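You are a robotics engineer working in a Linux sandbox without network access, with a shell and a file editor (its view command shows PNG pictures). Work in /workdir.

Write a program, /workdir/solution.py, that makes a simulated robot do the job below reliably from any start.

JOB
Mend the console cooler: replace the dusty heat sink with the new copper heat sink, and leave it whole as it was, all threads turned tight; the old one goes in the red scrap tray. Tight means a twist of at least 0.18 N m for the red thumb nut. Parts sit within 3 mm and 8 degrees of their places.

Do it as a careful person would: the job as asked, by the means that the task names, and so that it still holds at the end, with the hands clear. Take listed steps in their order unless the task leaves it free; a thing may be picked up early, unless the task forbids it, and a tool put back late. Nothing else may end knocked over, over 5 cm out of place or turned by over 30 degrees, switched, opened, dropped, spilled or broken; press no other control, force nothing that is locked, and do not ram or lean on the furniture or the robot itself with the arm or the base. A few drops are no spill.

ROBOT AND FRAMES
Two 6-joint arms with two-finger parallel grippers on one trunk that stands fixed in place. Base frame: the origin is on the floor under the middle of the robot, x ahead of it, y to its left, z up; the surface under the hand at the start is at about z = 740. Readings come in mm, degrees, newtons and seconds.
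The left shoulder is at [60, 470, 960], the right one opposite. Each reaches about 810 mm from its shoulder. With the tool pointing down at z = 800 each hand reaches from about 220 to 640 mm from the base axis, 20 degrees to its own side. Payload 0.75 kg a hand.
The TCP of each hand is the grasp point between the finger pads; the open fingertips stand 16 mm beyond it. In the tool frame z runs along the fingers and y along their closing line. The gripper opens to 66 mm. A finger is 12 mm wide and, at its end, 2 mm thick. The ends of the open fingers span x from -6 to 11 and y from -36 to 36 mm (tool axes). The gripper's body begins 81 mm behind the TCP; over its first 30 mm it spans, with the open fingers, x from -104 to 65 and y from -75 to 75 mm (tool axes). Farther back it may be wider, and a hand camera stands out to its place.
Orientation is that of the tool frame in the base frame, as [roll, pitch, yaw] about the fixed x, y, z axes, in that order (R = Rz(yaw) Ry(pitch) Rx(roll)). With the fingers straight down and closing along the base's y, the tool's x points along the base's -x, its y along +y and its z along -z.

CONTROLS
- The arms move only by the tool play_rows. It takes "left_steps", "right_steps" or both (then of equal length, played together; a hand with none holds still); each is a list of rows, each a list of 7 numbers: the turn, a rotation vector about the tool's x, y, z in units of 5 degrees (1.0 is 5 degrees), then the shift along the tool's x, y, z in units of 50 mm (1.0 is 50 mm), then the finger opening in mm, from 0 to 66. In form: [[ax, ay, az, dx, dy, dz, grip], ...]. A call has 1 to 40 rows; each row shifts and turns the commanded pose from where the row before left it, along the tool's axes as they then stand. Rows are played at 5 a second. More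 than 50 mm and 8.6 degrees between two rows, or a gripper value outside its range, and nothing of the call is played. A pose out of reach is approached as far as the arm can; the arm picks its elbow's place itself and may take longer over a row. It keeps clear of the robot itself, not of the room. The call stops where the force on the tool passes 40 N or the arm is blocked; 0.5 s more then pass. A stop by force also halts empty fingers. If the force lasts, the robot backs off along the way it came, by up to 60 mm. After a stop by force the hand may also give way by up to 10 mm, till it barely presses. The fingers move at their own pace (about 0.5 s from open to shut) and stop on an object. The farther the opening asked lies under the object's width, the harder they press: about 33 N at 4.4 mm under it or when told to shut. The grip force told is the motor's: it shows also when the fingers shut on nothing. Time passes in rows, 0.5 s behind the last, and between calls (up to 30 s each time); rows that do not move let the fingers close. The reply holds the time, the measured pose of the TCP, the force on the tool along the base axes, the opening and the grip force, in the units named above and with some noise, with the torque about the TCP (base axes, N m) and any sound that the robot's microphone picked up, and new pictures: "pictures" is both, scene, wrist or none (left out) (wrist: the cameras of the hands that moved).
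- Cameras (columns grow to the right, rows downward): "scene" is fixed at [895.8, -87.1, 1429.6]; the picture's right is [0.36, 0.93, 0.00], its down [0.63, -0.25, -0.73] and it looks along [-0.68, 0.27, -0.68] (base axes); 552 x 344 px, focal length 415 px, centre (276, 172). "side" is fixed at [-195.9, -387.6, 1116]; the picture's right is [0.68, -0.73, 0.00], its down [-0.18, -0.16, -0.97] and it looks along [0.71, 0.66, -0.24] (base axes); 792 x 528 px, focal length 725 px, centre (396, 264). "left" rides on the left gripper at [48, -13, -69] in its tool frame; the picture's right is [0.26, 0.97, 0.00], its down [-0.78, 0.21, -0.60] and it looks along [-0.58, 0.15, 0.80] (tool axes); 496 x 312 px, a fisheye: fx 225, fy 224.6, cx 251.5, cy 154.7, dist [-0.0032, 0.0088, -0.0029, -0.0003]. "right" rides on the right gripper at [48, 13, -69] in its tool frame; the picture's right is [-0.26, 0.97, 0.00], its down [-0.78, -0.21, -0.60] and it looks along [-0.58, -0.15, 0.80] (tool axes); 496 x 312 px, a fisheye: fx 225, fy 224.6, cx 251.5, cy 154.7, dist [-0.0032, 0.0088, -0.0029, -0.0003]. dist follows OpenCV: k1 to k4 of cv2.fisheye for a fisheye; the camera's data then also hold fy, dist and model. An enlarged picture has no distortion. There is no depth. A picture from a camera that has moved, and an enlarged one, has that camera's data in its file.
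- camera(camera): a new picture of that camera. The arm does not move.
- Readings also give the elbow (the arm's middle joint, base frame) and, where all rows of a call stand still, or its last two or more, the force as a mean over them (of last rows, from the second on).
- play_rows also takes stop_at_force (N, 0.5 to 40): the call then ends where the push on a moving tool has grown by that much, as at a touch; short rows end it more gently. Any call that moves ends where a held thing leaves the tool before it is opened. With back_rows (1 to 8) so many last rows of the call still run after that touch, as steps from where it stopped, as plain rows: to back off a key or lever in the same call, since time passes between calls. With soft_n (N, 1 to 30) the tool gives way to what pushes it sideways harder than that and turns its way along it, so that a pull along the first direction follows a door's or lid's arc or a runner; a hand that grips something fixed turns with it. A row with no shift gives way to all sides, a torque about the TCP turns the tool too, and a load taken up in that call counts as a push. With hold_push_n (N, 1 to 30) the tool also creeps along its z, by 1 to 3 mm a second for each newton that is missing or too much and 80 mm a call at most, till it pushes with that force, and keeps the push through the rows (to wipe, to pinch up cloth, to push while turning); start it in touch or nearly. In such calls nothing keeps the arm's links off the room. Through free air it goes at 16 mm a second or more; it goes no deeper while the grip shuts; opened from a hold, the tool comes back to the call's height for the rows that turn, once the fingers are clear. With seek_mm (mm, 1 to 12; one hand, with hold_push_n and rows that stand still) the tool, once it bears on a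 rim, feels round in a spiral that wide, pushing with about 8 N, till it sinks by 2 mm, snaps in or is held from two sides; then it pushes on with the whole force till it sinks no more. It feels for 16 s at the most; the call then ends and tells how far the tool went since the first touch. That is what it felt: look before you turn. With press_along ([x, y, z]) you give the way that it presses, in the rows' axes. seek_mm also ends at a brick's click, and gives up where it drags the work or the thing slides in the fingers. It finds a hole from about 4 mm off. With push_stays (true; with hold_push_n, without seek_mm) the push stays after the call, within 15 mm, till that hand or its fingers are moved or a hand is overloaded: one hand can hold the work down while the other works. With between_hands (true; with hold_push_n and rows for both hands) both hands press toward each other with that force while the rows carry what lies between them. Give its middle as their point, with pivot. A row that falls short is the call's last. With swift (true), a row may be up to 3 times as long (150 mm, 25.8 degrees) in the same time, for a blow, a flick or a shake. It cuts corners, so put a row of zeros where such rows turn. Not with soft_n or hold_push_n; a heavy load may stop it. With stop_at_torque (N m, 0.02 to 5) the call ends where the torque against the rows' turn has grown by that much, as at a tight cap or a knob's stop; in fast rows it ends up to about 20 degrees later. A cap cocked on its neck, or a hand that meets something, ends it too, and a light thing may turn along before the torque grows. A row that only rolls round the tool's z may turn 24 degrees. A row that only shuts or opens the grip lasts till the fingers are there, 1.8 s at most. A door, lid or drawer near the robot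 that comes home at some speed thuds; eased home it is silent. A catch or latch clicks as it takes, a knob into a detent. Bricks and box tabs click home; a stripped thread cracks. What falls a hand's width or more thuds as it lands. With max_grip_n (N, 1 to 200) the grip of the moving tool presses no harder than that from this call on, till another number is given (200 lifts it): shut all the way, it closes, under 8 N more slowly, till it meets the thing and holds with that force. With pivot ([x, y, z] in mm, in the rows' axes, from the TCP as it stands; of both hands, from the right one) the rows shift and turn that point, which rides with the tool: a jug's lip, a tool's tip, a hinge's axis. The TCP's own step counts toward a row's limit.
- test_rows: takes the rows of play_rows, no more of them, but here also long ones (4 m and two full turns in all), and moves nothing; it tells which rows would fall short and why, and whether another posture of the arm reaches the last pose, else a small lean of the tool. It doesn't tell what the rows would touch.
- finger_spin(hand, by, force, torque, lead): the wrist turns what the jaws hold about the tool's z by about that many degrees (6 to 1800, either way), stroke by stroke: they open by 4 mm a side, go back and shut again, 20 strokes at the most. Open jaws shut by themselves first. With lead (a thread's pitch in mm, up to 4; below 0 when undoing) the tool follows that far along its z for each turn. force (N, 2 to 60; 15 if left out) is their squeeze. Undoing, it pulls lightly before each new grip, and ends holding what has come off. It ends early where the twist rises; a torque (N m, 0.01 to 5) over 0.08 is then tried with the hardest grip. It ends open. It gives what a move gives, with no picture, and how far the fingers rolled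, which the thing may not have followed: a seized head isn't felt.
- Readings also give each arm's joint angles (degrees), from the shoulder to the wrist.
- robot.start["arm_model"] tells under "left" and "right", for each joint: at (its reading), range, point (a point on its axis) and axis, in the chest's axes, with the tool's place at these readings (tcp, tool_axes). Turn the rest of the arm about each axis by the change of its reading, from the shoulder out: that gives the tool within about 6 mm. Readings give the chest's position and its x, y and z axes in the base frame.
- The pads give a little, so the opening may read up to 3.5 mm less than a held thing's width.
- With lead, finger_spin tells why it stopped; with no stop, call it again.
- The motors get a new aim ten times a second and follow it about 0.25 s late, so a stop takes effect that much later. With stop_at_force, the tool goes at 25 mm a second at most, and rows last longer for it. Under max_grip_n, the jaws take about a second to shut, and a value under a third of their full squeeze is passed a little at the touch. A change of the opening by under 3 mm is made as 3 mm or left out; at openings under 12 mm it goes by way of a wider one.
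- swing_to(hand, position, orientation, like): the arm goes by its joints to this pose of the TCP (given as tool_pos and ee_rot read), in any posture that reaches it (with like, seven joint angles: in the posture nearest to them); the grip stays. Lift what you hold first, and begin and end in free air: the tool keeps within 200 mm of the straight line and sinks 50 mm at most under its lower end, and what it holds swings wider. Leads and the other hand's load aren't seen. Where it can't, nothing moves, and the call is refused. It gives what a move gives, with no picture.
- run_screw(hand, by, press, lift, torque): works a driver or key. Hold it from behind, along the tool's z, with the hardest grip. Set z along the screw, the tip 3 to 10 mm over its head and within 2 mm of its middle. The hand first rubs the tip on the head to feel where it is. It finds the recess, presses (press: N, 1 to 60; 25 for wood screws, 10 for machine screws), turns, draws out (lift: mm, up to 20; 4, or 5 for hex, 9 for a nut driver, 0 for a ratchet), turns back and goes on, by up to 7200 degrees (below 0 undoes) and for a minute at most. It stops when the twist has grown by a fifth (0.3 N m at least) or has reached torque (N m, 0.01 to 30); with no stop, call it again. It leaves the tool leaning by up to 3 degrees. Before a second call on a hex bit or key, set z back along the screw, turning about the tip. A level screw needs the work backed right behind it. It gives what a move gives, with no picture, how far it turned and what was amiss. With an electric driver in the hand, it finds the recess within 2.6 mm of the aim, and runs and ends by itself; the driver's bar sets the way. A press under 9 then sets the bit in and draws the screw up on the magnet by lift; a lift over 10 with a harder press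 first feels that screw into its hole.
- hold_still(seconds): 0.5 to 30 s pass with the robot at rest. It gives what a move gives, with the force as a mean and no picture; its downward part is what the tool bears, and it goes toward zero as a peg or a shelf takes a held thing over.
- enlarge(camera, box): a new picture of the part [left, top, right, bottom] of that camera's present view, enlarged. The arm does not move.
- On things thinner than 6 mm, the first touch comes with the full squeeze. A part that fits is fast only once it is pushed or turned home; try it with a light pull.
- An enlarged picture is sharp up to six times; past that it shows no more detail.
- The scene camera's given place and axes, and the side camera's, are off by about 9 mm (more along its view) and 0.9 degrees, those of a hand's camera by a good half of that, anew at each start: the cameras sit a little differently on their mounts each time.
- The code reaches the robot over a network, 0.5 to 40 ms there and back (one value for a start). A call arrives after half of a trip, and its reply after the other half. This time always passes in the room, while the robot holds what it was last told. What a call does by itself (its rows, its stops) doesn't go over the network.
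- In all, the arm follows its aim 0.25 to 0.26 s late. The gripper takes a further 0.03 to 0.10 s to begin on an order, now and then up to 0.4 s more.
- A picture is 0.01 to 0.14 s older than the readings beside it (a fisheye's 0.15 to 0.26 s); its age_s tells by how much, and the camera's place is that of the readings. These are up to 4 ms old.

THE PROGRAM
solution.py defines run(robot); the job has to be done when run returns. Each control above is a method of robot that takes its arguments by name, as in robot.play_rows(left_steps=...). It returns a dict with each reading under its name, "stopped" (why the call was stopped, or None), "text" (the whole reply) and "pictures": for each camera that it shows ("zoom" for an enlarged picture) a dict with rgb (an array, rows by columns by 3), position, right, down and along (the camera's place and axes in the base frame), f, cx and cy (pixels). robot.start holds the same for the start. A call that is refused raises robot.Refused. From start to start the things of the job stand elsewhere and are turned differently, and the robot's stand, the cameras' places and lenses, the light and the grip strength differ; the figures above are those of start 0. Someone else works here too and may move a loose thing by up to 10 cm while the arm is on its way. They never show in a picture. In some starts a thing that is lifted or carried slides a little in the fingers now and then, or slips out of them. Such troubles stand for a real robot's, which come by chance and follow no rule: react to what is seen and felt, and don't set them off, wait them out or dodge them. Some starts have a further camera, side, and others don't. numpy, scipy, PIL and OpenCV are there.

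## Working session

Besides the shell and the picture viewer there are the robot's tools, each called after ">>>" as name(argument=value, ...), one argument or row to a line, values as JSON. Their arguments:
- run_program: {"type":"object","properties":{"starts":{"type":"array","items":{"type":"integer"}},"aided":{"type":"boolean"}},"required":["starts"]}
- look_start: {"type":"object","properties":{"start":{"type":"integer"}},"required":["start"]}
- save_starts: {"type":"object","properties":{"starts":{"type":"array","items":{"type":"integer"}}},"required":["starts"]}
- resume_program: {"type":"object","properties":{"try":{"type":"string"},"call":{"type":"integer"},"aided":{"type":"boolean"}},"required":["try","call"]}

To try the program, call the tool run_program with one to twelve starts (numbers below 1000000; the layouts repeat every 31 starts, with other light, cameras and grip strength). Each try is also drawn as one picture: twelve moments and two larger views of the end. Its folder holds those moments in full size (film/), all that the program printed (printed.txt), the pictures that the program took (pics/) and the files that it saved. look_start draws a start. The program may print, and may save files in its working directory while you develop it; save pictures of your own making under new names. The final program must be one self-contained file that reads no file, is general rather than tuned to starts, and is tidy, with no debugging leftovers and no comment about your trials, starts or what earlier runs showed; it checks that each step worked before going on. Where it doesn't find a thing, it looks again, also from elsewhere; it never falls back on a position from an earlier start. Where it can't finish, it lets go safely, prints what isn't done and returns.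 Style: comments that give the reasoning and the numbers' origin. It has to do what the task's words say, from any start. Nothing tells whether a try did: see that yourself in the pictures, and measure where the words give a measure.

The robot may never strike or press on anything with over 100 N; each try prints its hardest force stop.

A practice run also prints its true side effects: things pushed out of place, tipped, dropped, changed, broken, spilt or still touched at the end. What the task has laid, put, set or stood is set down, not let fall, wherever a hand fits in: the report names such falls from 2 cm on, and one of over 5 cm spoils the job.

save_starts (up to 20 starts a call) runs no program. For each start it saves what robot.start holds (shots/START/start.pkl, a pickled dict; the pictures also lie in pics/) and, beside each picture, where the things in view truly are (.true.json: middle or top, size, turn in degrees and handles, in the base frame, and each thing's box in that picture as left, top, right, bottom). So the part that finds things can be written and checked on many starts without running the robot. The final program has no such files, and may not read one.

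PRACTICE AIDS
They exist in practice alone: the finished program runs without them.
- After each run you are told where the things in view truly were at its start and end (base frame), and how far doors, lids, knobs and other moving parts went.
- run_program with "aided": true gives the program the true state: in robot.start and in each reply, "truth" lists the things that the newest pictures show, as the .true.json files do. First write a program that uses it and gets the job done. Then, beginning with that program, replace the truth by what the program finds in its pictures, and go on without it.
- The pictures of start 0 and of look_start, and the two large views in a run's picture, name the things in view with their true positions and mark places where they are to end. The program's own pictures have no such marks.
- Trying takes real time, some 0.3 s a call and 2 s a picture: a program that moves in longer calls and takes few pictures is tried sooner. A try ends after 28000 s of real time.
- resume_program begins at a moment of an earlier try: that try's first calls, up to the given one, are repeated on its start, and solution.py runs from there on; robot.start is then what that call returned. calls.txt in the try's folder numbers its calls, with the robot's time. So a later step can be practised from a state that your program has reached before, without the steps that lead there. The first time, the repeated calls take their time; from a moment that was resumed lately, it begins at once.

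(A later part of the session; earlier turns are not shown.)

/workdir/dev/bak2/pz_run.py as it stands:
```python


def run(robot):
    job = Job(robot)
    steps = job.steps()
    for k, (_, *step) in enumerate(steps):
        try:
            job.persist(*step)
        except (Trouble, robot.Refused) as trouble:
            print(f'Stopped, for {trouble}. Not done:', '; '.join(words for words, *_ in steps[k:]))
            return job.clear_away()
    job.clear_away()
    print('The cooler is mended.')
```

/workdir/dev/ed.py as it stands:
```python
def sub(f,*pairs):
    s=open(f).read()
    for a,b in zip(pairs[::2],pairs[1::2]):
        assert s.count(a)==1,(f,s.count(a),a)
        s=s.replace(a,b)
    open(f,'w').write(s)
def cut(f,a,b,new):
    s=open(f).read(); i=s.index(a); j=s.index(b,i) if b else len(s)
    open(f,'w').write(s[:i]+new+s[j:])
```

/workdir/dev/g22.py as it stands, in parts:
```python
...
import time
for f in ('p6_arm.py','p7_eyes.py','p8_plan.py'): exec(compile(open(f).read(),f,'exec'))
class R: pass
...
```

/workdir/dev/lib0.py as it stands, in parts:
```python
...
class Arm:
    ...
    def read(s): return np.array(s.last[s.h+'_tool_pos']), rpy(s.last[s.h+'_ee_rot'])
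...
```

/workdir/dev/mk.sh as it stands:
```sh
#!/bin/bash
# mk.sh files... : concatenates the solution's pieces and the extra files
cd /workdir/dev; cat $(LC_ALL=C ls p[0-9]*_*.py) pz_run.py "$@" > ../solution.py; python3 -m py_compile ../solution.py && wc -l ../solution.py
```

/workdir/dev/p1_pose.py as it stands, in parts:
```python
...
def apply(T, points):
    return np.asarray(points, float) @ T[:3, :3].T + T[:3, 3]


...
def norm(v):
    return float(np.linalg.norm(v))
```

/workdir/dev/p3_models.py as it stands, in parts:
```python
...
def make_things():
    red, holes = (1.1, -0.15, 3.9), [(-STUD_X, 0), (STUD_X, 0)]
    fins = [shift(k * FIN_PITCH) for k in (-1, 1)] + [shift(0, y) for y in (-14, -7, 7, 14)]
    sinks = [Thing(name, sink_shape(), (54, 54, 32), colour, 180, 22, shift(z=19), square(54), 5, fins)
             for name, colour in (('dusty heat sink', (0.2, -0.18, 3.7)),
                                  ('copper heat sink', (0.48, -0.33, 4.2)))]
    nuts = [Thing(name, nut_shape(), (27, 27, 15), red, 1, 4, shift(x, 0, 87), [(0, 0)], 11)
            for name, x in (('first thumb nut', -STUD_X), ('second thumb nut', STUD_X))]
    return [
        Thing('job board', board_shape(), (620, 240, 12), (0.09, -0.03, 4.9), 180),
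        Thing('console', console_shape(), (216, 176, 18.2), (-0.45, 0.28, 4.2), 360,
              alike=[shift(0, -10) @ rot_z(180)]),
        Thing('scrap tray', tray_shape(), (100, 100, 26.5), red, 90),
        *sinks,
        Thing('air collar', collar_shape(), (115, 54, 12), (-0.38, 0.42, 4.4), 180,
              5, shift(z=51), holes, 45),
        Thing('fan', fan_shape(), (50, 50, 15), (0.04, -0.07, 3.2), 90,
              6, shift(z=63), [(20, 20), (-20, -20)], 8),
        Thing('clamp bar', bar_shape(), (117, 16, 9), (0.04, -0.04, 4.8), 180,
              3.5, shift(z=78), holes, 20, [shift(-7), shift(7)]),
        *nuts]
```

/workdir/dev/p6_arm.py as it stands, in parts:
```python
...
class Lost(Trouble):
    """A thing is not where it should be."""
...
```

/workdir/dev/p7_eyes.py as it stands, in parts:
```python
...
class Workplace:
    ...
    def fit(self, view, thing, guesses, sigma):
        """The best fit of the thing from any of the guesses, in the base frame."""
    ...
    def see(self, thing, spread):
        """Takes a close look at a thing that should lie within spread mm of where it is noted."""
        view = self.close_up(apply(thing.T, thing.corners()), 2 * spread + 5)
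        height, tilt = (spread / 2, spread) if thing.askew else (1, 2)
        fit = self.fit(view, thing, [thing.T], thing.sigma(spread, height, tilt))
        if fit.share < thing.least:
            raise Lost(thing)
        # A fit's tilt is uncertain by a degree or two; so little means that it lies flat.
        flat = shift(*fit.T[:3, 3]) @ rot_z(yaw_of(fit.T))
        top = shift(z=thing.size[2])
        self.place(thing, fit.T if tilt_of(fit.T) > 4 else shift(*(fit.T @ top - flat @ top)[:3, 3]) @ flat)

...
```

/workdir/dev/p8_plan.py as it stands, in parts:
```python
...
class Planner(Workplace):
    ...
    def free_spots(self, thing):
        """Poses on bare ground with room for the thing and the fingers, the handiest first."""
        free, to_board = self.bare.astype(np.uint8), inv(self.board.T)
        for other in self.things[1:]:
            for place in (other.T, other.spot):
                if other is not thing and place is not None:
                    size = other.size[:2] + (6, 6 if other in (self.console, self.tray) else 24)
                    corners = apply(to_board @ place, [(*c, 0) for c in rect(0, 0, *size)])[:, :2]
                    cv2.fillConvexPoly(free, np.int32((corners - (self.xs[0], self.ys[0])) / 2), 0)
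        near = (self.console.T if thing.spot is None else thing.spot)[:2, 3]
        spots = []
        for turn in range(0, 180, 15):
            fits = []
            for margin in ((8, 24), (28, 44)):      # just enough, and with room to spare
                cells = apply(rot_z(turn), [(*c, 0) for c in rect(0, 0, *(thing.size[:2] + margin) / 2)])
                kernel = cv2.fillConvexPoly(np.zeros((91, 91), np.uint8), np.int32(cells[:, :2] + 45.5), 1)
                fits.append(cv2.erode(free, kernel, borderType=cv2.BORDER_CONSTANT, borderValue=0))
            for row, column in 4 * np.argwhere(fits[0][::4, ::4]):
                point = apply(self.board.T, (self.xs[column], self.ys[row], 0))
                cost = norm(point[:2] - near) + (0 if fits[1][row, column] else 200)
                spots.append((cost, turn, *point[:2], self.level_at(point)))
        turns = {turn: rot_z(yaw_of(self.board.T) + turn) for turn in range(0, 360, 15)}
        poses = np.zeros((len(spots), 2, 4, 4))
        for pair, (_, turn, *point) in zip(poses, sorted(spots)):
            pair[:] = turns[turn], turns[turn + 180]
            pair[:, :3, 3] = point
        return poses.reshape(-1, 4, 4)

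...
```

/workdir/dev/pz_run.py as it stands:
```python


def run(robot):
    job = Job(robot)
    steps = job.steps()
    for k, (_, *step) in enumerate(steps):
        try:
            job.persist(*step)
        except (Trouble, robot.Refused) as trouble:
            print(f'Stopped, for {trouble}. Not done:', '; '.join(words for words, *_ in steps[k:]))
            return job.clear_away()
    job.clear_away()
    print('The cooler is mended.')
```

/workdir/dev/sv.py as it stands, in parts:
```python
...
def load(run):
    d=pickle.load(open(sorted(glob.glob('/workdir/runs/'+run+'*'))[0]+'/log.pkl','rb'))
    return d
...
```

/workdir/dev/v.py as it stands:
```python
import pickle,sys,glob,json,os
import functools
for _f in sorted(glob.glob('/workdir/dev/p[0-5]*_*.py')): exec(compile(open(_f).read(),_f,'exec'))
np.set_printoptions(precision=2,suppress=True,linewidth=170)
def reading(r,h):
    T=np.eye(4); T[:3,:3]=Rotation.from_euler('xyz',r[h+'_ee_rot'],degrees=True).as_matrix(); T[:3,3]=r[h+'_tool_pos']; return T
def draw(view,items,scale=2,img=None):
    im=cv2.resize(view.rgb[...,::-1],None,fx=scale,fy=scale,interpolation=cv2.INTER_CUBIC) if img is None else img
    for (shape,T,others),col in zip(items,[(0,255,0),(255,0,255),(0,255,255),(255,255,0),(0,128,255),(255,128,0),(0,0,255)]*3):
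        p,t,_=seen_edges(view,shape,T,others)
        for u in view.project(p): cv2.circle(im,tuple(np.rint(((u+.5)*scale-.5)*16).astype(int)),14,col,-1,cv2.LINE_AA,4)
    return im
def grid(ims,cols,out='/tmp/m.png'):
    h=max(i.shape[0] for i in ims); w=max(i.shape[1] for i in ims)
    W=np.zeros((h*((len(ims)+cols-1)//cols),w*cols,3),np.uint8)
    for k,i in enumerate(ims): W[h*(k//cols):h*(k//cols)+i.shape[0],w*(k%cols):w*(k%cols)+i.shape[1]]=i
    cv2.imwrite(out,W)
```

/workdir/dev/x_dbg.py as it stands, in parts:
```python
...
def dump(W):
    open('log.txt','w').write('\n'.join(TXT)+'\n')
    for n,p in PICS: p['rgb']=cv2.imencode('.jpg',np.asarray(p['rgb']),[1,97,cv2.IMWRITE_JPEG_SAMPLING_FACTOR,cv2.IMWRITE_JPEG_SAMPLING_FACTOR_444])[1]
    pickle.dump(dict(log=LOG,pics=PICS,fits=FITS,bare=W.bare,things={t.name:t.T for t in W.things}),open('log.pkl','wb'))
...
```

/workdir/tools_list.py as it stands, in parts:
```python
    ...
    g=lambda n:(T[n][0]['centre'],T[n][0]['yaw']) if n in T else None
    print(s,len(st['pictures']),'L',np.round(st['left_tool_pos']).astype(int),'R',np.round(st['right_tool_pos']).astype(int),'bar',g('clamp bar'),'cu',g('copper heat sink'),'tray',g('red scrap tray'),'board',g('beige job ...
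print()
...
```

```bash
cd /workdir/dev; cat p4_fit.py; cat sv.py; grep -n "thumb nut" ../runs/050_start191/log.txt | sed -n 1,200p | cut -c1-150 | grep -v twist | tail -50
```

```text
# ---------------------------------------------------------------------------
# Pictures, and fitting a shape's edges to them
# ---------------------------------------------------------------------------

class View:
    """One picture with its lens. Camera axes: x right, y down, z along the view."""

    def __init__(self, picture):
        self.rgb = np.asarray(picture['rgb'])[..., :3]
        self.f, self.centre = picture['f'], np.array([picture['cx'], picture['cy']]) - 0.5
        self.dist = picture.get('dist')
        self.told = np.eye(4)
        self.told[:3, :3] = Rotation.from_matrix(
            np.c_[picture['right'], picture['down'], picture['along']]).as_matrix()
        self.told[:3, 3] = picture['position']
        self.smooth = cv2.GaussianBlur(self.rgb.astype(np.float32), (0, 0), 0.6)

    def project(self, points):
        if self.dist is None:
            return self.centre + self.f * points[..., :2] / np.maximum(points[..., 2:], 1e-3)
        side = np.maximum(np.hypot(points[..., 0], points[..., 1]), 1e-9)
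        angle = np.arctan2(side, points[..., 2])
        radius = angle * (1 + sum(k * angle ** (2 * i + 2) for i, k in enumerate(self.dist)))
        return self.centre + self.f * points[..., :2] * (radius / side)[..., None]

    def shows(self, points, margin=4):
        pixels = self.project(points)
        size = np.array(self.rgb.shape[1::-1])
        return (points[..., 2] > 5) & ((pixels > margin) & (pixels < size - 1 - margin)).all(-1)


def sample(image, pixels):
    pixels = pixels.astype(np.float32)
    return cv2.remap(image, pixels[..., 0], pixels[..., 1], cv2.INTER_LINEAR,
                     borderMode=cv2.BORDER_REPLICATE)


def seen_edges(view, shape, T, others):
    """The shape's edge points and tangents that the view shows, in camera axes."""
    eye = inv(T)[:3, 3]
    points, tangents = shape.edges_from(eye)
    keep = view.shows(apply(T, points)) & ~shape.hides(eye, points, -0.15)
    points = apply(T, points)
    for other, place, grow in others:
        back = inv(place)
        keep &= ~other.hides(back[:3, 3], apply(back, points), grow)
    return points[keep], tangents[keep] @ T[:3, :3].T, keep


class Crossings:
    """The picture's edges along the normals of a shape's projected edge points."""

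    STEP = 0.5      # pixels between samples of a normal

    def __init__(self, view, points, tangents, frame, reach):
        pixels = view.project(points)
        along = view.project(points + 0.05 * tangents) - pixels
        along /= np.maximum(np.linalg.norm(along, axis=1, keepdims=True), 1e-9)
        normal = along[:, ::-1] * (1, -1)
        # Pixels that each point moves along its normal per mm or degree of the frame.
        moves = [np.tile(axis, (len(points), 1)) for axis in frame[:3, :3].T]
        moves += [np.cross(np.radians(axis), points - frame[:3, 3]) for axis in frame[:3, :3].T]
        self.slope = np.stack([((view.project(points + 0.02 * m) - pixels) * normal).sum(1) / 0.02
                               for m in moves], 1)
        self.offsets = np.arange(-reach, reach + 0.1, self.STEP)
        lines = pixels[:, None] + self.offsets[None, :, None] * normal[:, None]
        profile = sum(sample(view.smooth, lines + t * along[:, None]) for t in range(-2, 3)) / 5
        change = np.linalg.norm(ndimage.gaussian_filter1d(profile, 1.3, axis=1, order=1), axis=2)
        change /= self.STEP
        left, mid, right = change[:, :-2], change[:, 1:-1], change[:, 2:]
        peak = (mid > left) & (mid >= right)
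        fine = 0.5 * (left - right) / np.minimum(left - 2 * mid + right, -1e-9)
        self.where = self.offsets[1:-1] + self.STEP * np.clip(fine, -0.5, 0.5)
        # Contrast is taken relative to the brightness, so that dark parts count as well. Grain
        # gives about 0.01 a pixel, a clear edge 0.1 and more.
        contrast = mid / (profile[:, 1:-1].mean(2) + 40)
        self.strength = np.where(peak, contrast ** 2 / (contrast ** 2 + 0.04 ** 2), 0)

    def scores(self, steps, width):
        """How well the edges agree after each of the steps, blurred by width pixels."""
        table = self.strength.copy()
        for k in range(1, int(2.5 * width / self.STEP) + 1):
            faded = self.strength * np.exp(-0.5 * (k * self.STEP / width) ** 2)
            table[:, k:] = np.maximum(table[:, k:], faded[:, :-k])
            table[:, :-k] = np.maximum(table[:, :-k], faded[:, k:])
        table[:, 0] = table[:, -1] = 0
        column = np.rint((steps @ self.slope.T - self.offsets[1]) / self.STEP).astype(int)
        return table[np.arange(len(table)), np.clip(column, 0, table.shape[1] - 1)].sum(1)

    def nearest(self, step, width):
        """For each point its best edge near where the step takes it, and that edge's weight."""
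        miss = self.where - (self.slope @ step)[:, None]
        weight = self.strength * np.exp(-0.5 * (miss / width) ** 2)
        rows, best = np.arange(len(miss)), weight.argmax(1)
        return self.where[rows, best], weight[rows, best]


class Fit:
    """A fitted pose, and the share of its seen edge points that were found."""

    def __init__(self, T, share=0.0, count=0):
        self.T, self.share, self.count = T, share, count


def fit_shape(view, shape, guess, frame, sigma, others=()):
    """Pose of the shape in camera axes.

    The guess is taken to be off by sigma: three shifts along, and three turns about, the
    axes of frame. Others lists (shape, pose, grow) of what may stand in front. A random
    search on ever sharper edges finds the right neighbourhood, weighted least squares
    does the rest.
    """
    sigma = np.asarray(sigma, float)
    random = np.random.default_rng(0)
    total = np.zeros(6)

    def placed(step):
        return frame @ pose(step[:3], step[3:]) @ inv(frame) @ guess

    def look(reach):
        points, tangents, _ = seen_edges(view, shape, placed(total), others)
        if len(points) < 12:
            return None
        return Crossings(view, points, tangents, frame @ shift(*total[:3]), reach)

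    def settle(edges, step, widths):
        for width in widths:
            where, weight = edges.nearest(step, width)
            # Neighbouring points err together, so each counts as if off by 1.5 pixels.
            weighted = edges.slope.T * weight / 1.5 ** 2
            hessian = weighted @ edges.slope + np.diag(sigma ** -2)
            step = np.linalg.solve(hessian, weighted @ where - total / sigma ** 2)
        return step, weight

    edges = look(2)
    if edges is None:
        return Fit(guess)
    blur = float(np.median(np.linalg.norm(edges.slope * sigma, axis=1)))
    for share in (1.0, 0.4):
        edges = look(np.clip(3.5 * blur * share, 6, 70))
        if edges is None:
            return Fit(guess)
        scatter, steps = sigma * share, np.zeros((1, 6))
        width = max(0.35 * blur * share, 1.0)
        while True:
            steps = np.vstack([steps, steps[random.integers(len(steps), size=1500)]
                               + scatter * random.normal(size=(1500, 6))])
            score = edges.scores(steps, width) - (((total + steps) / sigma) ** 2).sum(1)
            steps = steps[np.argsort(-score)[:40]]
            if width <= 1.0:
                break
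            width, scatter = max(0.65 * width, 1.0), 0.55 * scatter
        steps = np.array([settle(edges, s, (2.5, 1.8, 1.3, 1.0))[0] for s in steps[::4]])
        total = total + steps[np.argmax(
            edges.scores(steps, 0.9) - (((total + steps) / sigma) ** 2).sum(1))]
    for _ in range(2):
        edges = look(5)
        if edges is None:
            return Fit(guess)
        step, weight = settle(edges, np.zeros(6), (1.2, 1.0, 0.9, 0.9))
        total = total + step
    return Fit(placed(total), float(weight.mean()), len(weight))

"sv.py run cols size pics... : the logged pictures with their fits"
import functools
from v import *
def load(run):
    d=pickle.load(open(sorted(glob.glob('/workdir/runs/'+run+'*'))[0]+'/log.pkl','rb'))
    return d
def pic(d,k):
    p=dict(d['pics'][k][1]); p['rgb']=cv2.imdecode(p['rgb'],1); return p
def render(d,k,size,fits=True):
    p=pic(d,k); im=np.clip((p['rgb'][...,::-1]/245.)**.7*255,0,255).astype(np.uint8); sc=size/im.shape[1]
    im=cv2.resize(im,None,fx=sc,fy=sc,interpolation=cv2.INTER_AREA if sc<1 else cv2.INTER_CUBIC); txt='p%d c%d'%(k,d['pics'][k][0])
    for f,col in zip([f for f in d['fits'] if f['pic']==k and fits],[(0,255,0),(255,0,255),(0,255,255),(255,255,0)]*3):
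        for u in f['px'][::2]: cv2.circle(im,tuple(np.rint(((u+.5)*sc-.5)*16).astype(int)),11,col,-1,cv2.LINE_AA,4)
        txt+=' %s %.2f'%(f['name'].split()[0][:4]+f['name'].split()[-1][:3],f['share'])
    cv2.putText(im,txt,(4,14),0,.45,(0,255,255),1,cv2.LINE_AA); return im
if __name__=='__main__':
    d=load(sys.argv[1])
    grid([render(d,int(k.rstrip('n')),int(sys.argv[3]),k[-1]!='n') for k in sys.argv[4:]],int(sys.argv[2]))
242: 581   770   held p68 first thumb nut 0.67 171 moved [-0.3  1.6 -1.4 -0.2  0.   0. ]
246: 597   784   fit p69 first thumb nut 0.60 215 moved [-0.4  0.4 -0.9 -0.1 -0.1  0. ]
251: 612   808   fit p71 first thumb nut 0.66 214 moved [ 0.5 -0.4 -0.6 -0.2 -0.   0. ]
256: 620   820   fit p72 first thumb nut 0.65 214 moved [-0.1  0.1  0.6  0.1  0.   0. ]
261: 627   832   fit p73 first thumb nut 0.67 215 moved [ 0.4 -0.1 -0.3 -0.  -0.   0. ]
266: 634   843   fit p74 first thumb nut 0.64 214 moved [-0.  -0.1  0.1 -0.  -0.  -0. ]
271: 640   854   fit p75 first thumb nut 0.63 214 moved [-0.1  0.1  0.2  0.   0.1  0. ]
275: 646   864   fit p76 first thumb nut 0.65 214 moved [-0.2 -0.1  0.  -0.1  0.1  0. ]
279: 671   890   fit p77 first thumb nut 0.59 215 moved [-0.4  0.3 -1.6  0.  -0.   0. ]
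282: 672   891 STEP screw on the second thumb nut
283: 672   891   plan second thumb nut right lean 6 [ 320. -167.  839.] -133 True
284: 676   897   fit p78 second thumb nut 0.42 214 moved [-0.  -0.2  0.8 -0.1  0.9  0.1]
285: 676   897 RECOVER the second thumb nut is not where it was | console 358 -128 801 y-133 t0; copper 362 -131 787 y47 t0; collar 362 -131 813 y-133
287: 682   905   cand p79 second thumb nut [('0.36', 325, -406), ('0.02', 334, -427), ('0.02', 313, -184), ('0.02', 342, -236), ('0.02', 318, -175), (
288: 684   906   fit p80 second thumb nut 0.57 223 moved [ 2.2  1.   3.2 -0.8  1.9 -0. ]
289: 684   906   plan second thumb nut right lean 0 [ 320. -167.  839.] -133 True
290: 688   911   fit p81 second thumb nut 0.43 215 moved [0.9 0.9 1.  1.4 2.9 1.1]
291: 691   914   fit p82 second thumb nut 0.43 214 moved [ 0.6 -0.3 -0.4 -0.1  0.2 -0. ]
292: 691   914 RECOVER the second thumb nut is not where it was | console 358 -128 801 y-133 t0; copper 362 -131 787 y47 t0; collar 362 -131 813 y-133
294: 697   922   cand p83 second thumb nut [('0.37', 326, -404), ('0.02', 335, -425), ('0.02', 314, -184), ('0.02', 329, -247), ('0.01', 306, -388), (
295: 699   924   fit p84 second thumb nut 0.57 223 moved [ 1.5 -0.   4.4 -1.2  2.4  0.3]
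296: 699   924   plan second thumb nut right lean 0 [ 320. -167.  839.] -133 True
297: 703   929   fit p85 second thumb nut 0.43 215 moved [ 0.7  0.7 -0.3 -0.8  2.3  0.4]
298: 703   929 RECOVER the second thumb nut is not where it was | console 358 -128 801 y-133 t0; copper 362 -131 787 y47 t0; collar 362 -131 813 y-133
300: 709   937   cand p86 second thumb nut [('0.37', 326, -404), ('0.02', 338, -424), ('0.02', 329, -247), ('0.02', 306, -217), ('0.01', 306, -388)]
301: 711   938   fit p87 second thumb nut 0.57 223 moved [ 1.7  0.1  3.5 -1.1  2.2 -0.2]
302: 711   938   plan second thumb nut right lean 0 [ 320. -167.  839.] -133 True
303: 715   943   fit p88 second thumb nut 0.43 215 moved [ 0.8  1.  -1.3  0.2 -1.9  0. ]
304: 715   943 RECOVER the second thumb nut is not where it was | console 358 -128 801 y-133 t0; copper 362 -131 787 y47 t0; collar 362 -131 813 y-133
306: 721   952   cand p89 second thumb nut [('0.36', 326, -406), ('0.02', 345, -418), ('0.02', 312, -184), ('0.02', 329, -248), ('0.02', 306, -388)]
307: 723   953   fit p90 second thumb nut 0.58 226 moved [ 4.1  2.7 -1.8  4.  -3.2 -0.4]
308: 723   953   plan second thumb nut right lean 3 [ 320. -167.  839.] -133 True
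309: 727   958   fit p91 second thumb nut 0.54 215 moved [-0.4  0.4 -1.1  0.5 -0.6 -0. ]
310: 730   960   fit p92 second thumb nut 0.47 213 moved [-0.2  0.1 -0.5  0.1 -0.1 -0. ]
317: 744   976   held p93 second thumb nut 0.60 189 moved [-0.6  0.4  1.1  0.3 -0.2 -0.1]
321: 761   991   held p94 second thumb nut 0.69 187 moved [ 1.2 -0.6  1.4  0.  -0.3  0.1]
325: 777  1004   fit p95 second thumb nut 0.63 214 moved [-0.1 -0.3 -0.  -0.  -0.2  0. ]
330: 791  1027   fit p97 second thumb nut 0.74 214 moved [ 0.2 -0.2 -0.8  0.   0.   0. ]
335: 797  1038   fit p98 second thumb nut 0.66 214 moved [ 0.1 -0.3 -0.6  0.1  0.  -0. ]
340: 808  1052   fit p99 second thumb nut 0.70 215 moved [ 0.5 -0.1 -1.  -0.   0.  -0. ]
345: 816  1064   fit p100 second thumb nut 0.70 214 moved [ 0.2 -0.2 -0.6  0.   0.1  0. ]
350: 823  1076   fit p101 second thumb nut 0.73 214 moved [ 0.4 -0.4 -0.8 -0.  -0.  -0. ]
354: 830  1087   fit p102 second thumb nut 0.67 214 moved [ 0.3 -0.4 -0.7  0.1  0.  -0. ]
358: 854  1111   fit p103 second thumb nut 0.54 214 moved [-0.3 -0.  -0.5  0.   0.  -0. ]
361: 855  1113 STEP tighten the thumb nuts
365: 876  1138   fit p105 second thumb nut 0.60 214 moved [-0.3  0.  -0.8  0.1  0.1  0. ]
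371: 907  1169   fit p107 first thumb nut 0.60 214 moved [ 0.  -0.3 -0.4  0.1  0.1  0. ]
377: 929  1191   fit p109 second thumb nut 0.69 214 moved [ 0.1 -0.2 -1.   0.   0.   0. ]
383: 948  1209   fit p111 first thumb nut 0.64 214 moved [ 0.1  0.   0.2  0.   0.1 -0. ]
389: 968  1228   fit p113 second thumb nut 0.67 214 moved [-0.  -0.5 -0.9  0.   0.   0. ]
```

```bash
cd /workdir/dev; python3 sv.py 050_start191 4 340 78 78n 80 81 82 82n 91 92n; cp /tmp/m.png /tmp/m1.png; python3 sv.py 050_start196 4 340 67 67n 68 69; cp /tmp/m.png /tmp/m2.png
```

```text
(no output)
```

View /tmp/m1.png

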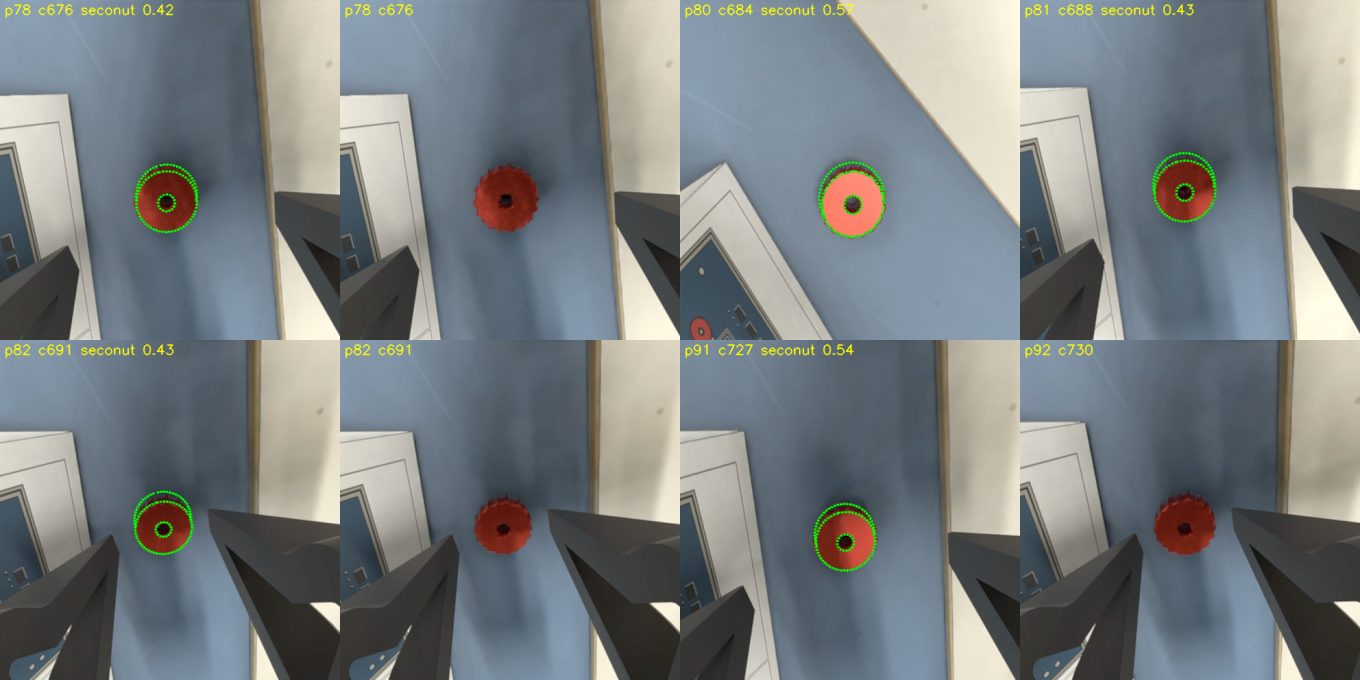

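```bash
cd /workdir/dev; cat > g35.py <<'EOF'
"shares of true and false fits, by thing"
from off import *
import collections
rows=collections.defaultdict(list)
NM={'thumb nut':'thumb nut','fan':'processor fan','air collar':'blue air collar','clamp bar':'clamp bar','dusty heat sink':'dusty heat sink','copper heat sink':'copper heat sink','scrap tray':'scrap tray'}
TH={t.name:t for t in make_things()}
for dd in sorted(glob.glob('/workdir/runs/0[345]*/log.pkl')):
    run=dd.split('/')[-2]
    if int(run[:3])<38: continue
    d=pickle.load(open(dd,'rb')); L=d['log']
    for f in d['fits']:
        key=next((k for k in NM if f['name'].endswith(k)),None)
        if not key or f['pose'] is None: continue
        n=d['pics'][f['pic']][0]; t=L[n-1]['out'].get('truth')
        if t is None: continue
        t=t['things'] if isinstance(t,dict) else t
        P=apply(f['pose']@f['T'],(0,0,TH[f['name']].size[2]/2))
        e=min([norm(P[:2]-np.array(x['centre'][:2])) for x in t if NM[key] in x['name'] and 'centre' in x] or [99])
        rows[key].append((f['share'],e,run,f['pic'],int(P[2])))
pickle.dump(dict(rows),open('/tmp/shares.pkl','wb'))
for k,r in rows.items():
    tr=sorted(x for x in r if x[1]<15); fa=sorted((x for x in r if x[1]>=15),reverse=True)
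    print(k,len(tr),len(fa)); print('  true low :',' '.join('%.2f(%s:%d z%d)'%(x[0],x[2].replace('_start','/'),x[3],x[4]) for x in tr[:22]))
    print('  false top:',' '.join('%.2f(%s:%d e%d)'%(x[0],x[2].replace('_start','/'),x[3],x[1]) for x in fa[:14]))
EOF
python3 g35.py
```

```text
scrap tray 284 35
  true low : 0.73(050/189:46 z764) 0.73(050/189:45 z765) 0.73(043/25:89 z765) 0.75(042/1018:44 z766) 0.76(043/7:79 z766) 0.76(050/162:48 z768) 0.76(043/7:74 z766) 0.77(040/3:47 z764) 0.77(041/28:104 z766) 0.77(040/3:48 z764) 0.78(043/25:77 z765) 0.78(043/7:104 z766) 0.79(043/7:132 z766) 0.79(041/20:119 z766) 0.79(041/27:119 z765) 0.79(043/7:137 z766) 0.80(043/17:87 z766) 0.80(040/30:55 z761) 0.80(049/156:49 z765) 0.80(050/158:49 z765) 0.80(043/7:108 z766) 0.81(042/1018:45 z767)
  false top: 0.86(043/2:79 e15) 0.74(043/7:113 e97) 0.69(043/7:84 e99) 0.56(043/7:141 e46) 0.50(043/7:133 e89) 0.49(043/7:75 e89) 0.45(043/7:93 e22) 0.45(043/7:103 e81) 0.44(043/7:122 e23) 0.40(043/17:82 e42) 0.40(043/17:85 e276) 0.38(043/17:79 e280) 0.37(043/7:138 e89) 0.36(043/7:125 e99)
copper heat sink 281 159
  true low : 0.32(050/160:49 z780) 0.32(050/191:15 z787) 0.61(041/49:57 z785) 0.67(049/173:60 z785) 0.73(050/189:51 z785) 0.76(042/20:65 z785) 0.78(050/196:52 z766) 0.78(049/161:55 z785) 0.78(050/196:54 z785) 0.78(041/29:56 z786) 0.78(040/17:52 z786) 0.79(049/168:53 z786) 0.79(050/189:49 z767) 0.79(050/196:51 z766) 0.80(050/160:15 z782) 0.80(040/7:49 z767) 0.80(042/20:63 z765) 0.80(050/162:51 z767) 0.81(049/173:18 z766) 0.81(049/172:48 z767) 0.81(043/7:163 z767) 0.81(042/8052:56 z786)
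  false top: 0.89(043/13:108 e236) 0.88(043/13:109 e208) 0.88(043/13:110 e195) 0.84(040/4:14 e423) 0.76(041/20:69 e16) 0.73(043/13:114 e236) 0.73(043/13:100 e190) 0.72(043/13:85 e263) 0.71(043/13:101 e178) 0.71(050/189:14 e22) 0.71(043/13:93 e266) 0.71(043/13:86 e239) 0.67(043/13:87 e220) 0.66(043/13:115 e209)
thumb nut 2730 33
  true low : 0.40(049/185:75 z757) 0.40(049/161:68 z743) 0.42(043/17:47 z857) 0.42(050/191:78 z746) 0.43(050/191:82 z751) 0.43(050/191:85 z751) 0.43(049/158:66 z758) 0.43(050/196:67 z744) 0.43(050/191:88 z749) 0.43(050/191:81 z751) 0.43(042/9068:75 z748) 0.44(049/180:80 z746) 0.44(049/161:71 z751) 0.44(043/7:231 z745) 0.44(050/165:84 z744) 0.44(040/9:83 z745) 0.45(050/196:83 z746) 0.45(049/156:68 z745) 0.45(050/193:84 z746) 0.45(045/131:68 z747) 0.45(049/161:72 z749) 0.46(050/196:70 z751)
  false top: 0.46(042/5020:112 e198) 0.45(042/5020:86 e193) 0.38(042/5020:91 e169) 0.35(042/5020:106 e187) 0.35(042/5020:99 e192) 0.31(042/5020:118 e243) 0.31(043/17:44 e26) 0.30(043/25:46 e20) 0.30(042/5020:102 e159) 0.30(043/17:50 e23) 0.29(042/5020:124 e244) 0.29(043/13:164 e103) 0.28(042/5020:113 e200) 0.27(042/5020:100 e251)
dusty heat sink 167 12
  true low : 0.45(043/25:78 z773) 0.63(043/2:188 z771) 0.63(042/2001:46 z776) 0.64(043/17:71 z786) 0.65(041/27:120 z771) 0.66(042/3005:112 z771) 0.68(042/9068:115 z771) 0.70(043/2:69 z779) 0.71(042/11089:112 z771) 0.71(041/23:106 z771) 0.71(043/7:67 z785) 0.71(043/17:107 z756) 0.71(043/25:67 z784) 0.71(049/161:51 z769) 0.72(040/17:48 z771) 0.72(043/17:111 z755) 0.72(043/17:92 z755) 0.72(041/24:110 z771) 0.72(040/30:124 z770) 0.72(050/196:50 z769) 0.72(049/173:112 z772) 0.72(043/17:98 z755)
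  false top: 0.60(041/20:120 e15) 0.24(043/17:106 e228) 0.19(043/17:101 e150) 0.18(043/17:105 e149) 0.18(043/17:110 e232) 0.17(043/17:100 e230) 0.17(043/17:94 e226) 0.17(043/17:104 e230) 0.17(043/17:97 e229) 0.16(043/17:109 e151) 0.16(043/17:91 e125) 0.11(043/17:89 e82)
air collar 219 6
  true low : 0.60(050/189:55 z807) 0.61(040/17:56 z807) 0.62(050/196:58 z807) 0.64(049/161:59 z807) 0.65(049/173:64 z807) 0.65(043/25:107 z807) 0.65(050/158:58 z807) 0.65(049/158:57 z807) 0.66(042/20:54 z807) 0.67(043/7:178 z807) 0.67(050/191:57 z807) 0.67(040/17:54 z745) 0.67(045/130:54 z808) 0.68(040/3:61 z807) 0.68(043/2:65 z807) 0.68(040/30:64 z807) 0.68(040/15:62 z807) 0.68(050/203:60 z808) 0.68(041/26:65 z807) 0.69(041/16:69 z807) 0.69(040/7:56 z807) 0.69(040/9:61 z808)
  false top: 0.66(041/20:74 e15) 0.27(049/160:58 e23) 0.26(050/160:56 e23) 0.18(049/180:53 e58) 0.09(049/158:51 e57) 0.06(040/3:55 e67)
fan 218 4
  true low : 0.68(043/25:108 z746) 0.70(043/25:112 z746) 0.72(049/180:61 z746) 0.72(043/25:109 z746) 0.72(043/25:113 z746) 0.73(050/189:59 z820) 0.74(049/185:65 z747) 0.74(049/158:59 z746) 0.75(040/30:66 z747) 0.75(050/158:60 z746) 0.75(050/172:57 z746) 0.75(049/180:60 z746) 0.75(049/158:58 z746) 0.76(040/30:65 z747) 0.76(050/172:58 z746) 0.76(049/163:57 z745) 0.76(049/185:64 z747) 0.76(041/16:71 z745) 0.76(045/125:63 z746) 0.76(050/158:59 z746) 0.77(040/3:63 z746) 0.77(042/10074:66 z747)
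  false top: 0.81(041/20:79 e16) 0.28(045/125:59 e56) 0.18(050/162:58 e55) 0.11(050/165:61 e66)
clamp bar 222 11
  true low : 0.64(050/189:63 z834) 0.67(040/17:62 z756) 0.67(050/196:66 z834) 0.68(049/161:67 z835) 0.70(045/130:62 z832) 0.70(049/158:65 z833) 0.70(043/25:152 z831) 0.70(042/2001:62 z833) 0.70(042/7047:63 z832) 0.70(041/27:68 z835) 0.70(041/49:73 z834) 0.71(043/7:213 z834) 0.71(040/3:69 z834) 0.72(050/158:67 z833) 0.72(043/17:56 z835) 0.72(050/189:61 z744) 0.72(040/15:70 z833) 0.72(050/162:68 z834) 0.72(040/17:61 z756) 0.72(042/6033:72 z834) 0.73(041/22:69 z834) 0.73(049/173:72 z834)
  false top: 0.95(049/165:52 e99) 0.95(049/165:48 e99) 0.94(049/165:50 e99) 0.94(049/165:56 e99) 0.94(049/165:46 e99) 0.93(049/165:44 e99) 0.93(049/165:58 e99) 0.92(049/165:54 e99) 0.89(049/165:42 e99) 0.20(049/185:68 e58) 0.06(041/49:67 e88)
```

```bash
cd /workdir/runs; ls -d 0[3-5]*_* | wc -l; for d in 0[3-5]*_*; do if [ -f $d/log.txt ]; then grep -A3 "left the tool" $d/log.txt | grep RECOVER | sed "s/^/$d /" ; fi; done | python3 -c "
import sys,re
for l in sys.stdin:
    m=re.search(r'RECOVER the (.*?) is not',l)
    if not m: print(l[:150]); continue
    n=m.group(1); key={'fan':'fan','clamp bar':'bar','air collar':'collar','dusty heat sink':'dusty','copper heat sink':'copper'}.get(n,'nut')
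    print(l.split()[0],l.split()[1],n,[p.strip() for p in l.split('|')[1].split(';') if p.strip().startswith(key)])
"; grep -l "Trying again" 044*/printed.txt | xargs grep "Trying"
```

```text
114
035_start1 634 clamp bar ['bar 396 -121 834 y-140 t0']
035_start1 854 clamp bar ['bar 395 -121 834 y-140 t0']
035_start18 191 second thumb nut ['nut 478 208 759 y114 t0', 'nut 459 7 852 y107 t0']
035_start25 127 first thumb nut ['nut 380 -114 846 y-139 t0', 'nut 308 -178 847 y26 t0']
035_start25 155 first thumb nut ['nut 401 -244 846 y-80 t4', 'nut 417 -338 840 y32 t4']
035_start5 349 copper heat sink ['copper 278 -435 763 y38 t15']
036_start31  771  1088 RECOVER the fingers slid off the second thumb nut | console 361 105 801 y-89 t0; copper 366 105 787 y91 t0; collar 367 105 813 
036_start31  786  1113 RECOVER the fingers slid off the second thumb nut | console 361 105 801 y-89 t0; copper 366 105 787 y91 t0; collar 366 105 813 
036_start31  826  1182 RECOVER the fingers slid off the second thumb nut | console 365 58 801 y-79 t0; copper 370 58 787 y101 t0; collar 371 58 813 y-
036_start31  841  1204 RECOVER the fingers slid off the second thumb nut | console 357 60 801 y-82 t0; copper 362 60 787 y98 t0; collar 363 60 813 y-8
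036_start32   91   165 RECOVER the fingers slid off the first thumb nut | console 407 -111 801 y-135 t0; copper 290 -320 768 y-74 t0; collar 411 -115 
036_start4   70   123 RECOVER the fingers slid off the first thumb nut | console 383 63 801 y-84 t0; copper 458 -110 768 y-177 t0; collar 388 64 813 y
036_start4  108   175 RECOVER the fingers slid off the first thumb nut | console 370 68 801 y-72 t0; copper 458 -110 768 y-177 t0; collar 375 70 813 y
036_start4  121   196 RECOVER the fingers slid off the first thumb nut | console 370 70 801 y-73 t0; copper 458 -110 768 y-177 t0; collar 375 72 813 y
036_start4  133   214 RECOVER the fingers slid off the first thumb nut | console 369 73 801 y-74 t0; copper 458 -110 768 y-177 t0; collar 374 75 813 y
036_start4  146   232 RECOVER the fingers slid off the first thumb nut | console 369 76 801 y-75 t0; copper 458 -110 768 y-177 t0; collar 374 77 813 y
036_start4  159   251 RECOVER the fingers slid off the first thumb nut | console 372 84 801 y-78 t0; copper 458 -110 768 y-177 t0; collar 377 85 813 y
041_start20  186   290 RECOVER the fingers slid off the second thumb nut | console 383 5 801 y-85 t0; copper 431 -177 768 y122 t0; collar 387 6 813 y-
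042_start20 375 air collar ['collar 369 25 813 y-93 t0']
042_start6033 357 dusty heat sink ['dusty  391 86 787 y-97 t0']
043_start13  294   468 RECOVER the fingers slid off the second thumb nut | console 355 112 801 y-95 t0; copper 377 -57 768 y144 t0; collar 360 111 813
043_start13  309   494 RECOVER the fingers slid off the second thumb nut | console 358 100 801 y-91 t0; copper 377 -57 768 y144 t0; collar 363 100 813
043_start13  325   518 RECOVER the fingers slid off the second thumb nut | console 352 107 801 y-93 t0; copper 377 -57 768 y144 t0; collar 358 107 813
043_start13 1105 first thumb nut ['nut 344 45 775 y-143 t0', 'nut 475 402 747 y133 t0']
043_start2  315   492 RECOVER the fingers slid off the second thumb nut | console 365 3 801 y-86 t0; copper 398 -171 768 y10 t0; collar 370 3 813 y-86
043_start2  330   517 RECOVER the fingers slid off the second thumb nut | console 361 -4 801 y-89 t0; copper 398 -171 768 y10 t0; collar 366 -4 813 y-
043_start2  347   547 RECOVER the fingers slid off the second thumb nut | console 357 -10 801 y-91 t0; copper 398 -171 768 y10 t0; collar 362 -10 813 
043_start21  328   498 RECOVER the fingers slid off the second thumb nut | console 380 30 801 y-88 t0; copper 356 -146 768 y162 t0; collar 384 29 813 
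049_start160 371 dusty heat sink ['dusty  360 -134 790 y-133 t7']
049_start173 598 first thumb nut ['nut 489 208 759 y169 t0', 'nut 622 271 747 y160 t0']
050_start158 284 fan ['fan 460 -297 774 y-91 t0']
050_start193 539 clamp bar ['bar 426 -571 744 y57 t0']
050_start203 261 clamp bar ['bar 460 -289 744 y-141 t0']
044_start125/printed.txt:Trying again: the right arm was stopped: None
044_start128/printed.txt:Trying again: the clamp bar is not where it was
044_start130/printed.txt:Trying again: the copper heat sink is not where it was
044_start130/printed.txt:Trying again: the clamp bar is not where it was
044_start130/printed.txt:Trying again: the clamp bar cannot be gripped as planned
044_start130/printed.txt:Trying again: the right arm was stopped: None
044_start130/printed.txt:Trying again: the right arm was stopped: None
044_start130/printed.txt:Trying again: the right arm was stopped: None
044_start130/printed.txt:Trying again: the right arm was stopped: None
044_start130/printed.txt:Trying again: the right arm was stopped: None
044_start130/printed.txt:Trying again: the right arm was stopped: None
044_start130/printed.txt:Trying again: the right arm was stopped: None
044_start130/printed.txt:Trying again: the right arm was stopped: None
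044_start130/printed.txt:Trying again: the right arm was stopped: None
044_start131/printed.txt:Trying again: the right arm was stopped: None
044_start131/printed.txt:Trying again: the right arm was stopped: None
044_start131/printed.txt:Trying again: the right arm was stopped: None
044_start131/printed.txt:Trying again: the right arm was stopped: None
044_start131/printed.txt:Trying again: the right arm was stopped: None
044_start131/printed.txt:Trying again: the right arm was stopped: None
044_start132/printed.txt:Trying again: the second thumb nut is not where it was
044_start134/printed.txt:Trying again: the clamp bar is not where it was
044_start135/printed.txt:Trying again: the air collar is not where it was
```

```bash
cd /workdir/dev; cat > /tmp/e.py <<'EOF'
exec(open('ed.py').read())
sub('p7_eyes.py','''        if fit.share < thing.least:
            raise Lost(thing)
        # A fit's tilt''','''        # In the hand's shadow a nut shows only 40 % of its rims; a place that it has left gives 30 %.
        if fit.share < (0.35 if thing in self.nuts else thing.least):
            raise Lost(thing)
        # A fit's tilt''')
sub('p8_plan.py','''        near = (self.console.T if thing.spot is None else thing.spot)[:2, 3]
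''','''        near, to_leaflet = (self.console.T if thing.spot is None else thing.spot)[:2, 3], inv(self.leaflet)
''','''                cost = norm(point[:2] - near) + (0 if fits[1][row, column] else 200)
''','''                behind = max(apply(to_leaflet, point)[1], 0)    # a part has to be carried high to get there
                cost = norm(point[:2] - near) + 2 * behind + (0 if fits[1][row, column] else 200)
''')
EOF
python3 /tmp/e.py; python3 g34.py 1 3 5 6 7 > /tmp/a.txt 2>&1 & python3 g34.py 8 10 17 25 30 > /tmp/b.txt 2>&1; wait; cat /tmp/a.txt /tmp/b.txt;  python3 g22.py $(seq 0 15) > /tmp/a.txt 2>&1 & python3 g22.py $(seq 16 30) > /tmp/b.txt 2>&1; wait; cat /tmp/a.txt /tmp/b.txt
```

```text
1 0/0 0/0 0/0 0/0 0/3 3/0 0/0 3/3 0/0 0/0 0/0 0/0 8s
3 0/0 0/0 0/0 0/0 0/0 0/0 3/3 0/0 0/0 0/0 0/0 0/0 0/0 9s
5 0/0 0/0 0/0 0/2 2/0 0/0 0/0 0/0 2/2 0/0 0/0 0/0 10s
6 0/0 0/0 0/0 0/0 0/0 0/0 0/0 0/0 0/0 0/0 0/0 0/0 8s
7 0/0 0/2 2/0 0/3 3/1 1/0 0/0 1/1 3/3 0/0 0/0 2/1 8s
8 0/0 0/0 0/0 0/0 0/0 0/0 0/0 0/0 0/0 0/0 0/0 0/0 8s
10 0/0 0/3 3/0 0/0 0/3 3/0 0/0 3/3 0/0 0/0 0/0 3/3 13s
17 0/0 0/0 0/4 2/0 0/0 0/0 0/0 0/0 0/0 2/4 0/0 0/0 17s
25 0/0 0/0 0/0 0/0 0/0 0/0 0/0 0/0 0/0 0/0 0/0 0/0 7s
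30 0/0 0/0 0/0 0/0 0/0 0/0 0/0 0/0 0/0 0/0 0/0 0/0 0/0 10s
0 l0(-266,-48) l0(-346,96) l0(-98,160) l0(-362,16) l0(-274,176) | tray l0 | cu r21 | l0 l0 l0 l0 l0 7s
1 r0(198,168) r0(-81,-95) r0(-33,152) r0(70,160) r0(366,336) | tray r30 | cu r0 | r0 r0 r0 r0 r0 8s
2 r6(350,-16) r0(302,168) r0(126,160) r0(238,176) r0(214,-48) | tray l0 | cu r0 | r0 r0 r0 r6 r0 8s
3 r0(94,96) r0(118,-47) r0(-41,160) r0(70,160) r0(166,-7) | tray r0(294,184)>r33 | cu r0 | r0 r0 r0 r0 r0 9s
4 l0(-394,176) l0(-338,88) l0(-362,136) l0(-266,-48) l0(-370,-15) | tray l0 | cu r12 | l0 l0 l0 l0 l0 7s
5 r0(-162,144) r0(22,199) r0(69,159) r0(349,279) r0(-89,199) | tray r15 | cu r0 | r0 r0 r0 r0 r0 9s
6 r0(262,200) r0(-121,56) r0(181,248) r0(-97,168) r0(14,176) | tray r30 | cu r6 | r0 r0 r0 r0 r0 7s
7 r0(53,152) r0(373,288) r0(-42,152) r0(302,320) r0(278,208) | tray r27 | cu r0 | r0 r0 r0 r0 r0 7s
8 r0(-114,96) r0(133,80) r0(29,160) r0(141,168) r0(277,216) | tray r30 | cu r0 | r0 r0 r0 r0 r0 7s
9 l0(-130,160) l0(-402,8) l0(-346,8) l0(-370,119) l0(-266,176) | tray l0 | cu r15 | l0 l0 l0 l0 l0 7s
10 r0(142,159) r0(285,367) r0(46,152) r0(-138,160) r0(318,304) | tray r21 | cu r0 | r0 r0 r0 r0 r0 12s
11 l0(-402,-8) l6(-402,-72) l0(-346,-8) l0(-362,104) l0(-202,-64) | tray l0 | cu r0 | l0 l0 l0 l0 l6 7s
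12 l0(-354,-79) l0(-338,160) l0(-121,160) l0(-362,80) l0(-226,-64) | tray l0 | cu r6 | l0 l0 l0 l0 l0 8s
13 l0(-209,159) l0(-354,-72) l0(-106,159) l0(-361,0) l0(-314,175) | tray l0 | cu l9 | l0 l0 l0 l0 l0 7s
14 l0(-122,159) l0(-153,80) l0(-345,-8) l0(-393,104) l0(-297,175) | tray l0 | cu r6 | l0 l0 l0 l0 l0 7s
15 l0(-394,176) l0(-338,88) l0(-362,136) l0(-274,-48) l0(-370,-16) | tray l0 | cu r15 | l0 l0 l0 l0 l0 7s
16 l0(-354,96) l3(-354,248) l0(-138,160) l0(-362,24) l0(-330,176) | tray l0 | cu r6 | l0 l0 l0 l0 l3 7s
17 nospot fan r0(110,79) r0(70,143) r0(350,279) r12(-193,-48) r0(-121,175) | tray r21 | cu r0 | r0 r6 r0 r0 r0 16s
18 l0(-346,-79) l12(-354,160) l0(-154,40) l0(-370,88) l0(-194,-63) | tray l0 | cu r30 | l0 l0 l0 l0 l12 8s
19 l0(-146,152) l0(-362,216) l0(-298,160) l0(-370,96) l0(-370,-7) | tray l0 | cu r18 | l0 l0 l0 l0 l0 7s
20 l0(-401,24) l3(-146,160) l0(-346,23) l0(-385,-80) l0(-322,176) | tray l0 | cu r0 | l0 l0 l0 l0 l3 7s
21 l0(-386,-72) l3(-130,143) l0(-346,15) l0(-338,159) l0(-226,-64) | tray l0 | cu r0 | l0 l0 l0 l0 l3 7s
22 l0(-306,167) l0(-258,167) l0(-106,159) l0(-146,24) l0(-186,-56) | tray l0 | cu r0 | l0 l0 l0 l0 l0 8s
23 l0(-266,-48) l0(-114,96) l0(-346,-8) l0(-362,104) l0(-170,-72) | tray l0 | cu r6 | l0 l0 l0 l0 l0 8s
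24 l0(-218,159) l0(-346,71) l0(-82,159) l0(-314,175) l0(-202,-56) | tray l0 | cu r9 | l0 l0 l0 l0 l0 8s
25 r0(102,88) r0(270,207) r0(86,160) r0(-145,167) r0(-49,168) | tray r15 | cu r21 | r0 r0 r0 r0 r0 7s
26 l0(-49,96) l0(-354,-88) l0(-137,48) l0(-370,64) l0(-185,-56) | tray l0 | cu r12 | l0 l0 l0 l0 l0 8s
27 r0(118,160) r0(350,80) r0(262,-24) r0(358,0) r0(190,-23) | tray l0 | cu r0 | r0 r0 r0 r0 r0 7s
28 l0(-154,40) l3(-346,96) l0(-346,-8) l0(-290,176) l0(-210,-64) | tray l0 | cu r3 | l0 l0 l0 l0 l3 7s
29 l0(-346,-8) l3(-346,56) l0(-266,159) l0(-146,40) l0(-210,-64) | tray l0 | cu r0 | l0 l0 l0 l0 l3 8s
30 r0(254,160) r0(270,48) r0(142,168) r0(342,152) r0(5,168) | tray r15(-146,-56)>l27 | cu r0 | r0 r0 r0 r0 r0 9s
```

```bash
cd /workdir/dev; ./mk.sh x_dbg.py e9.py
```

```text
2058 ../solution.py
```

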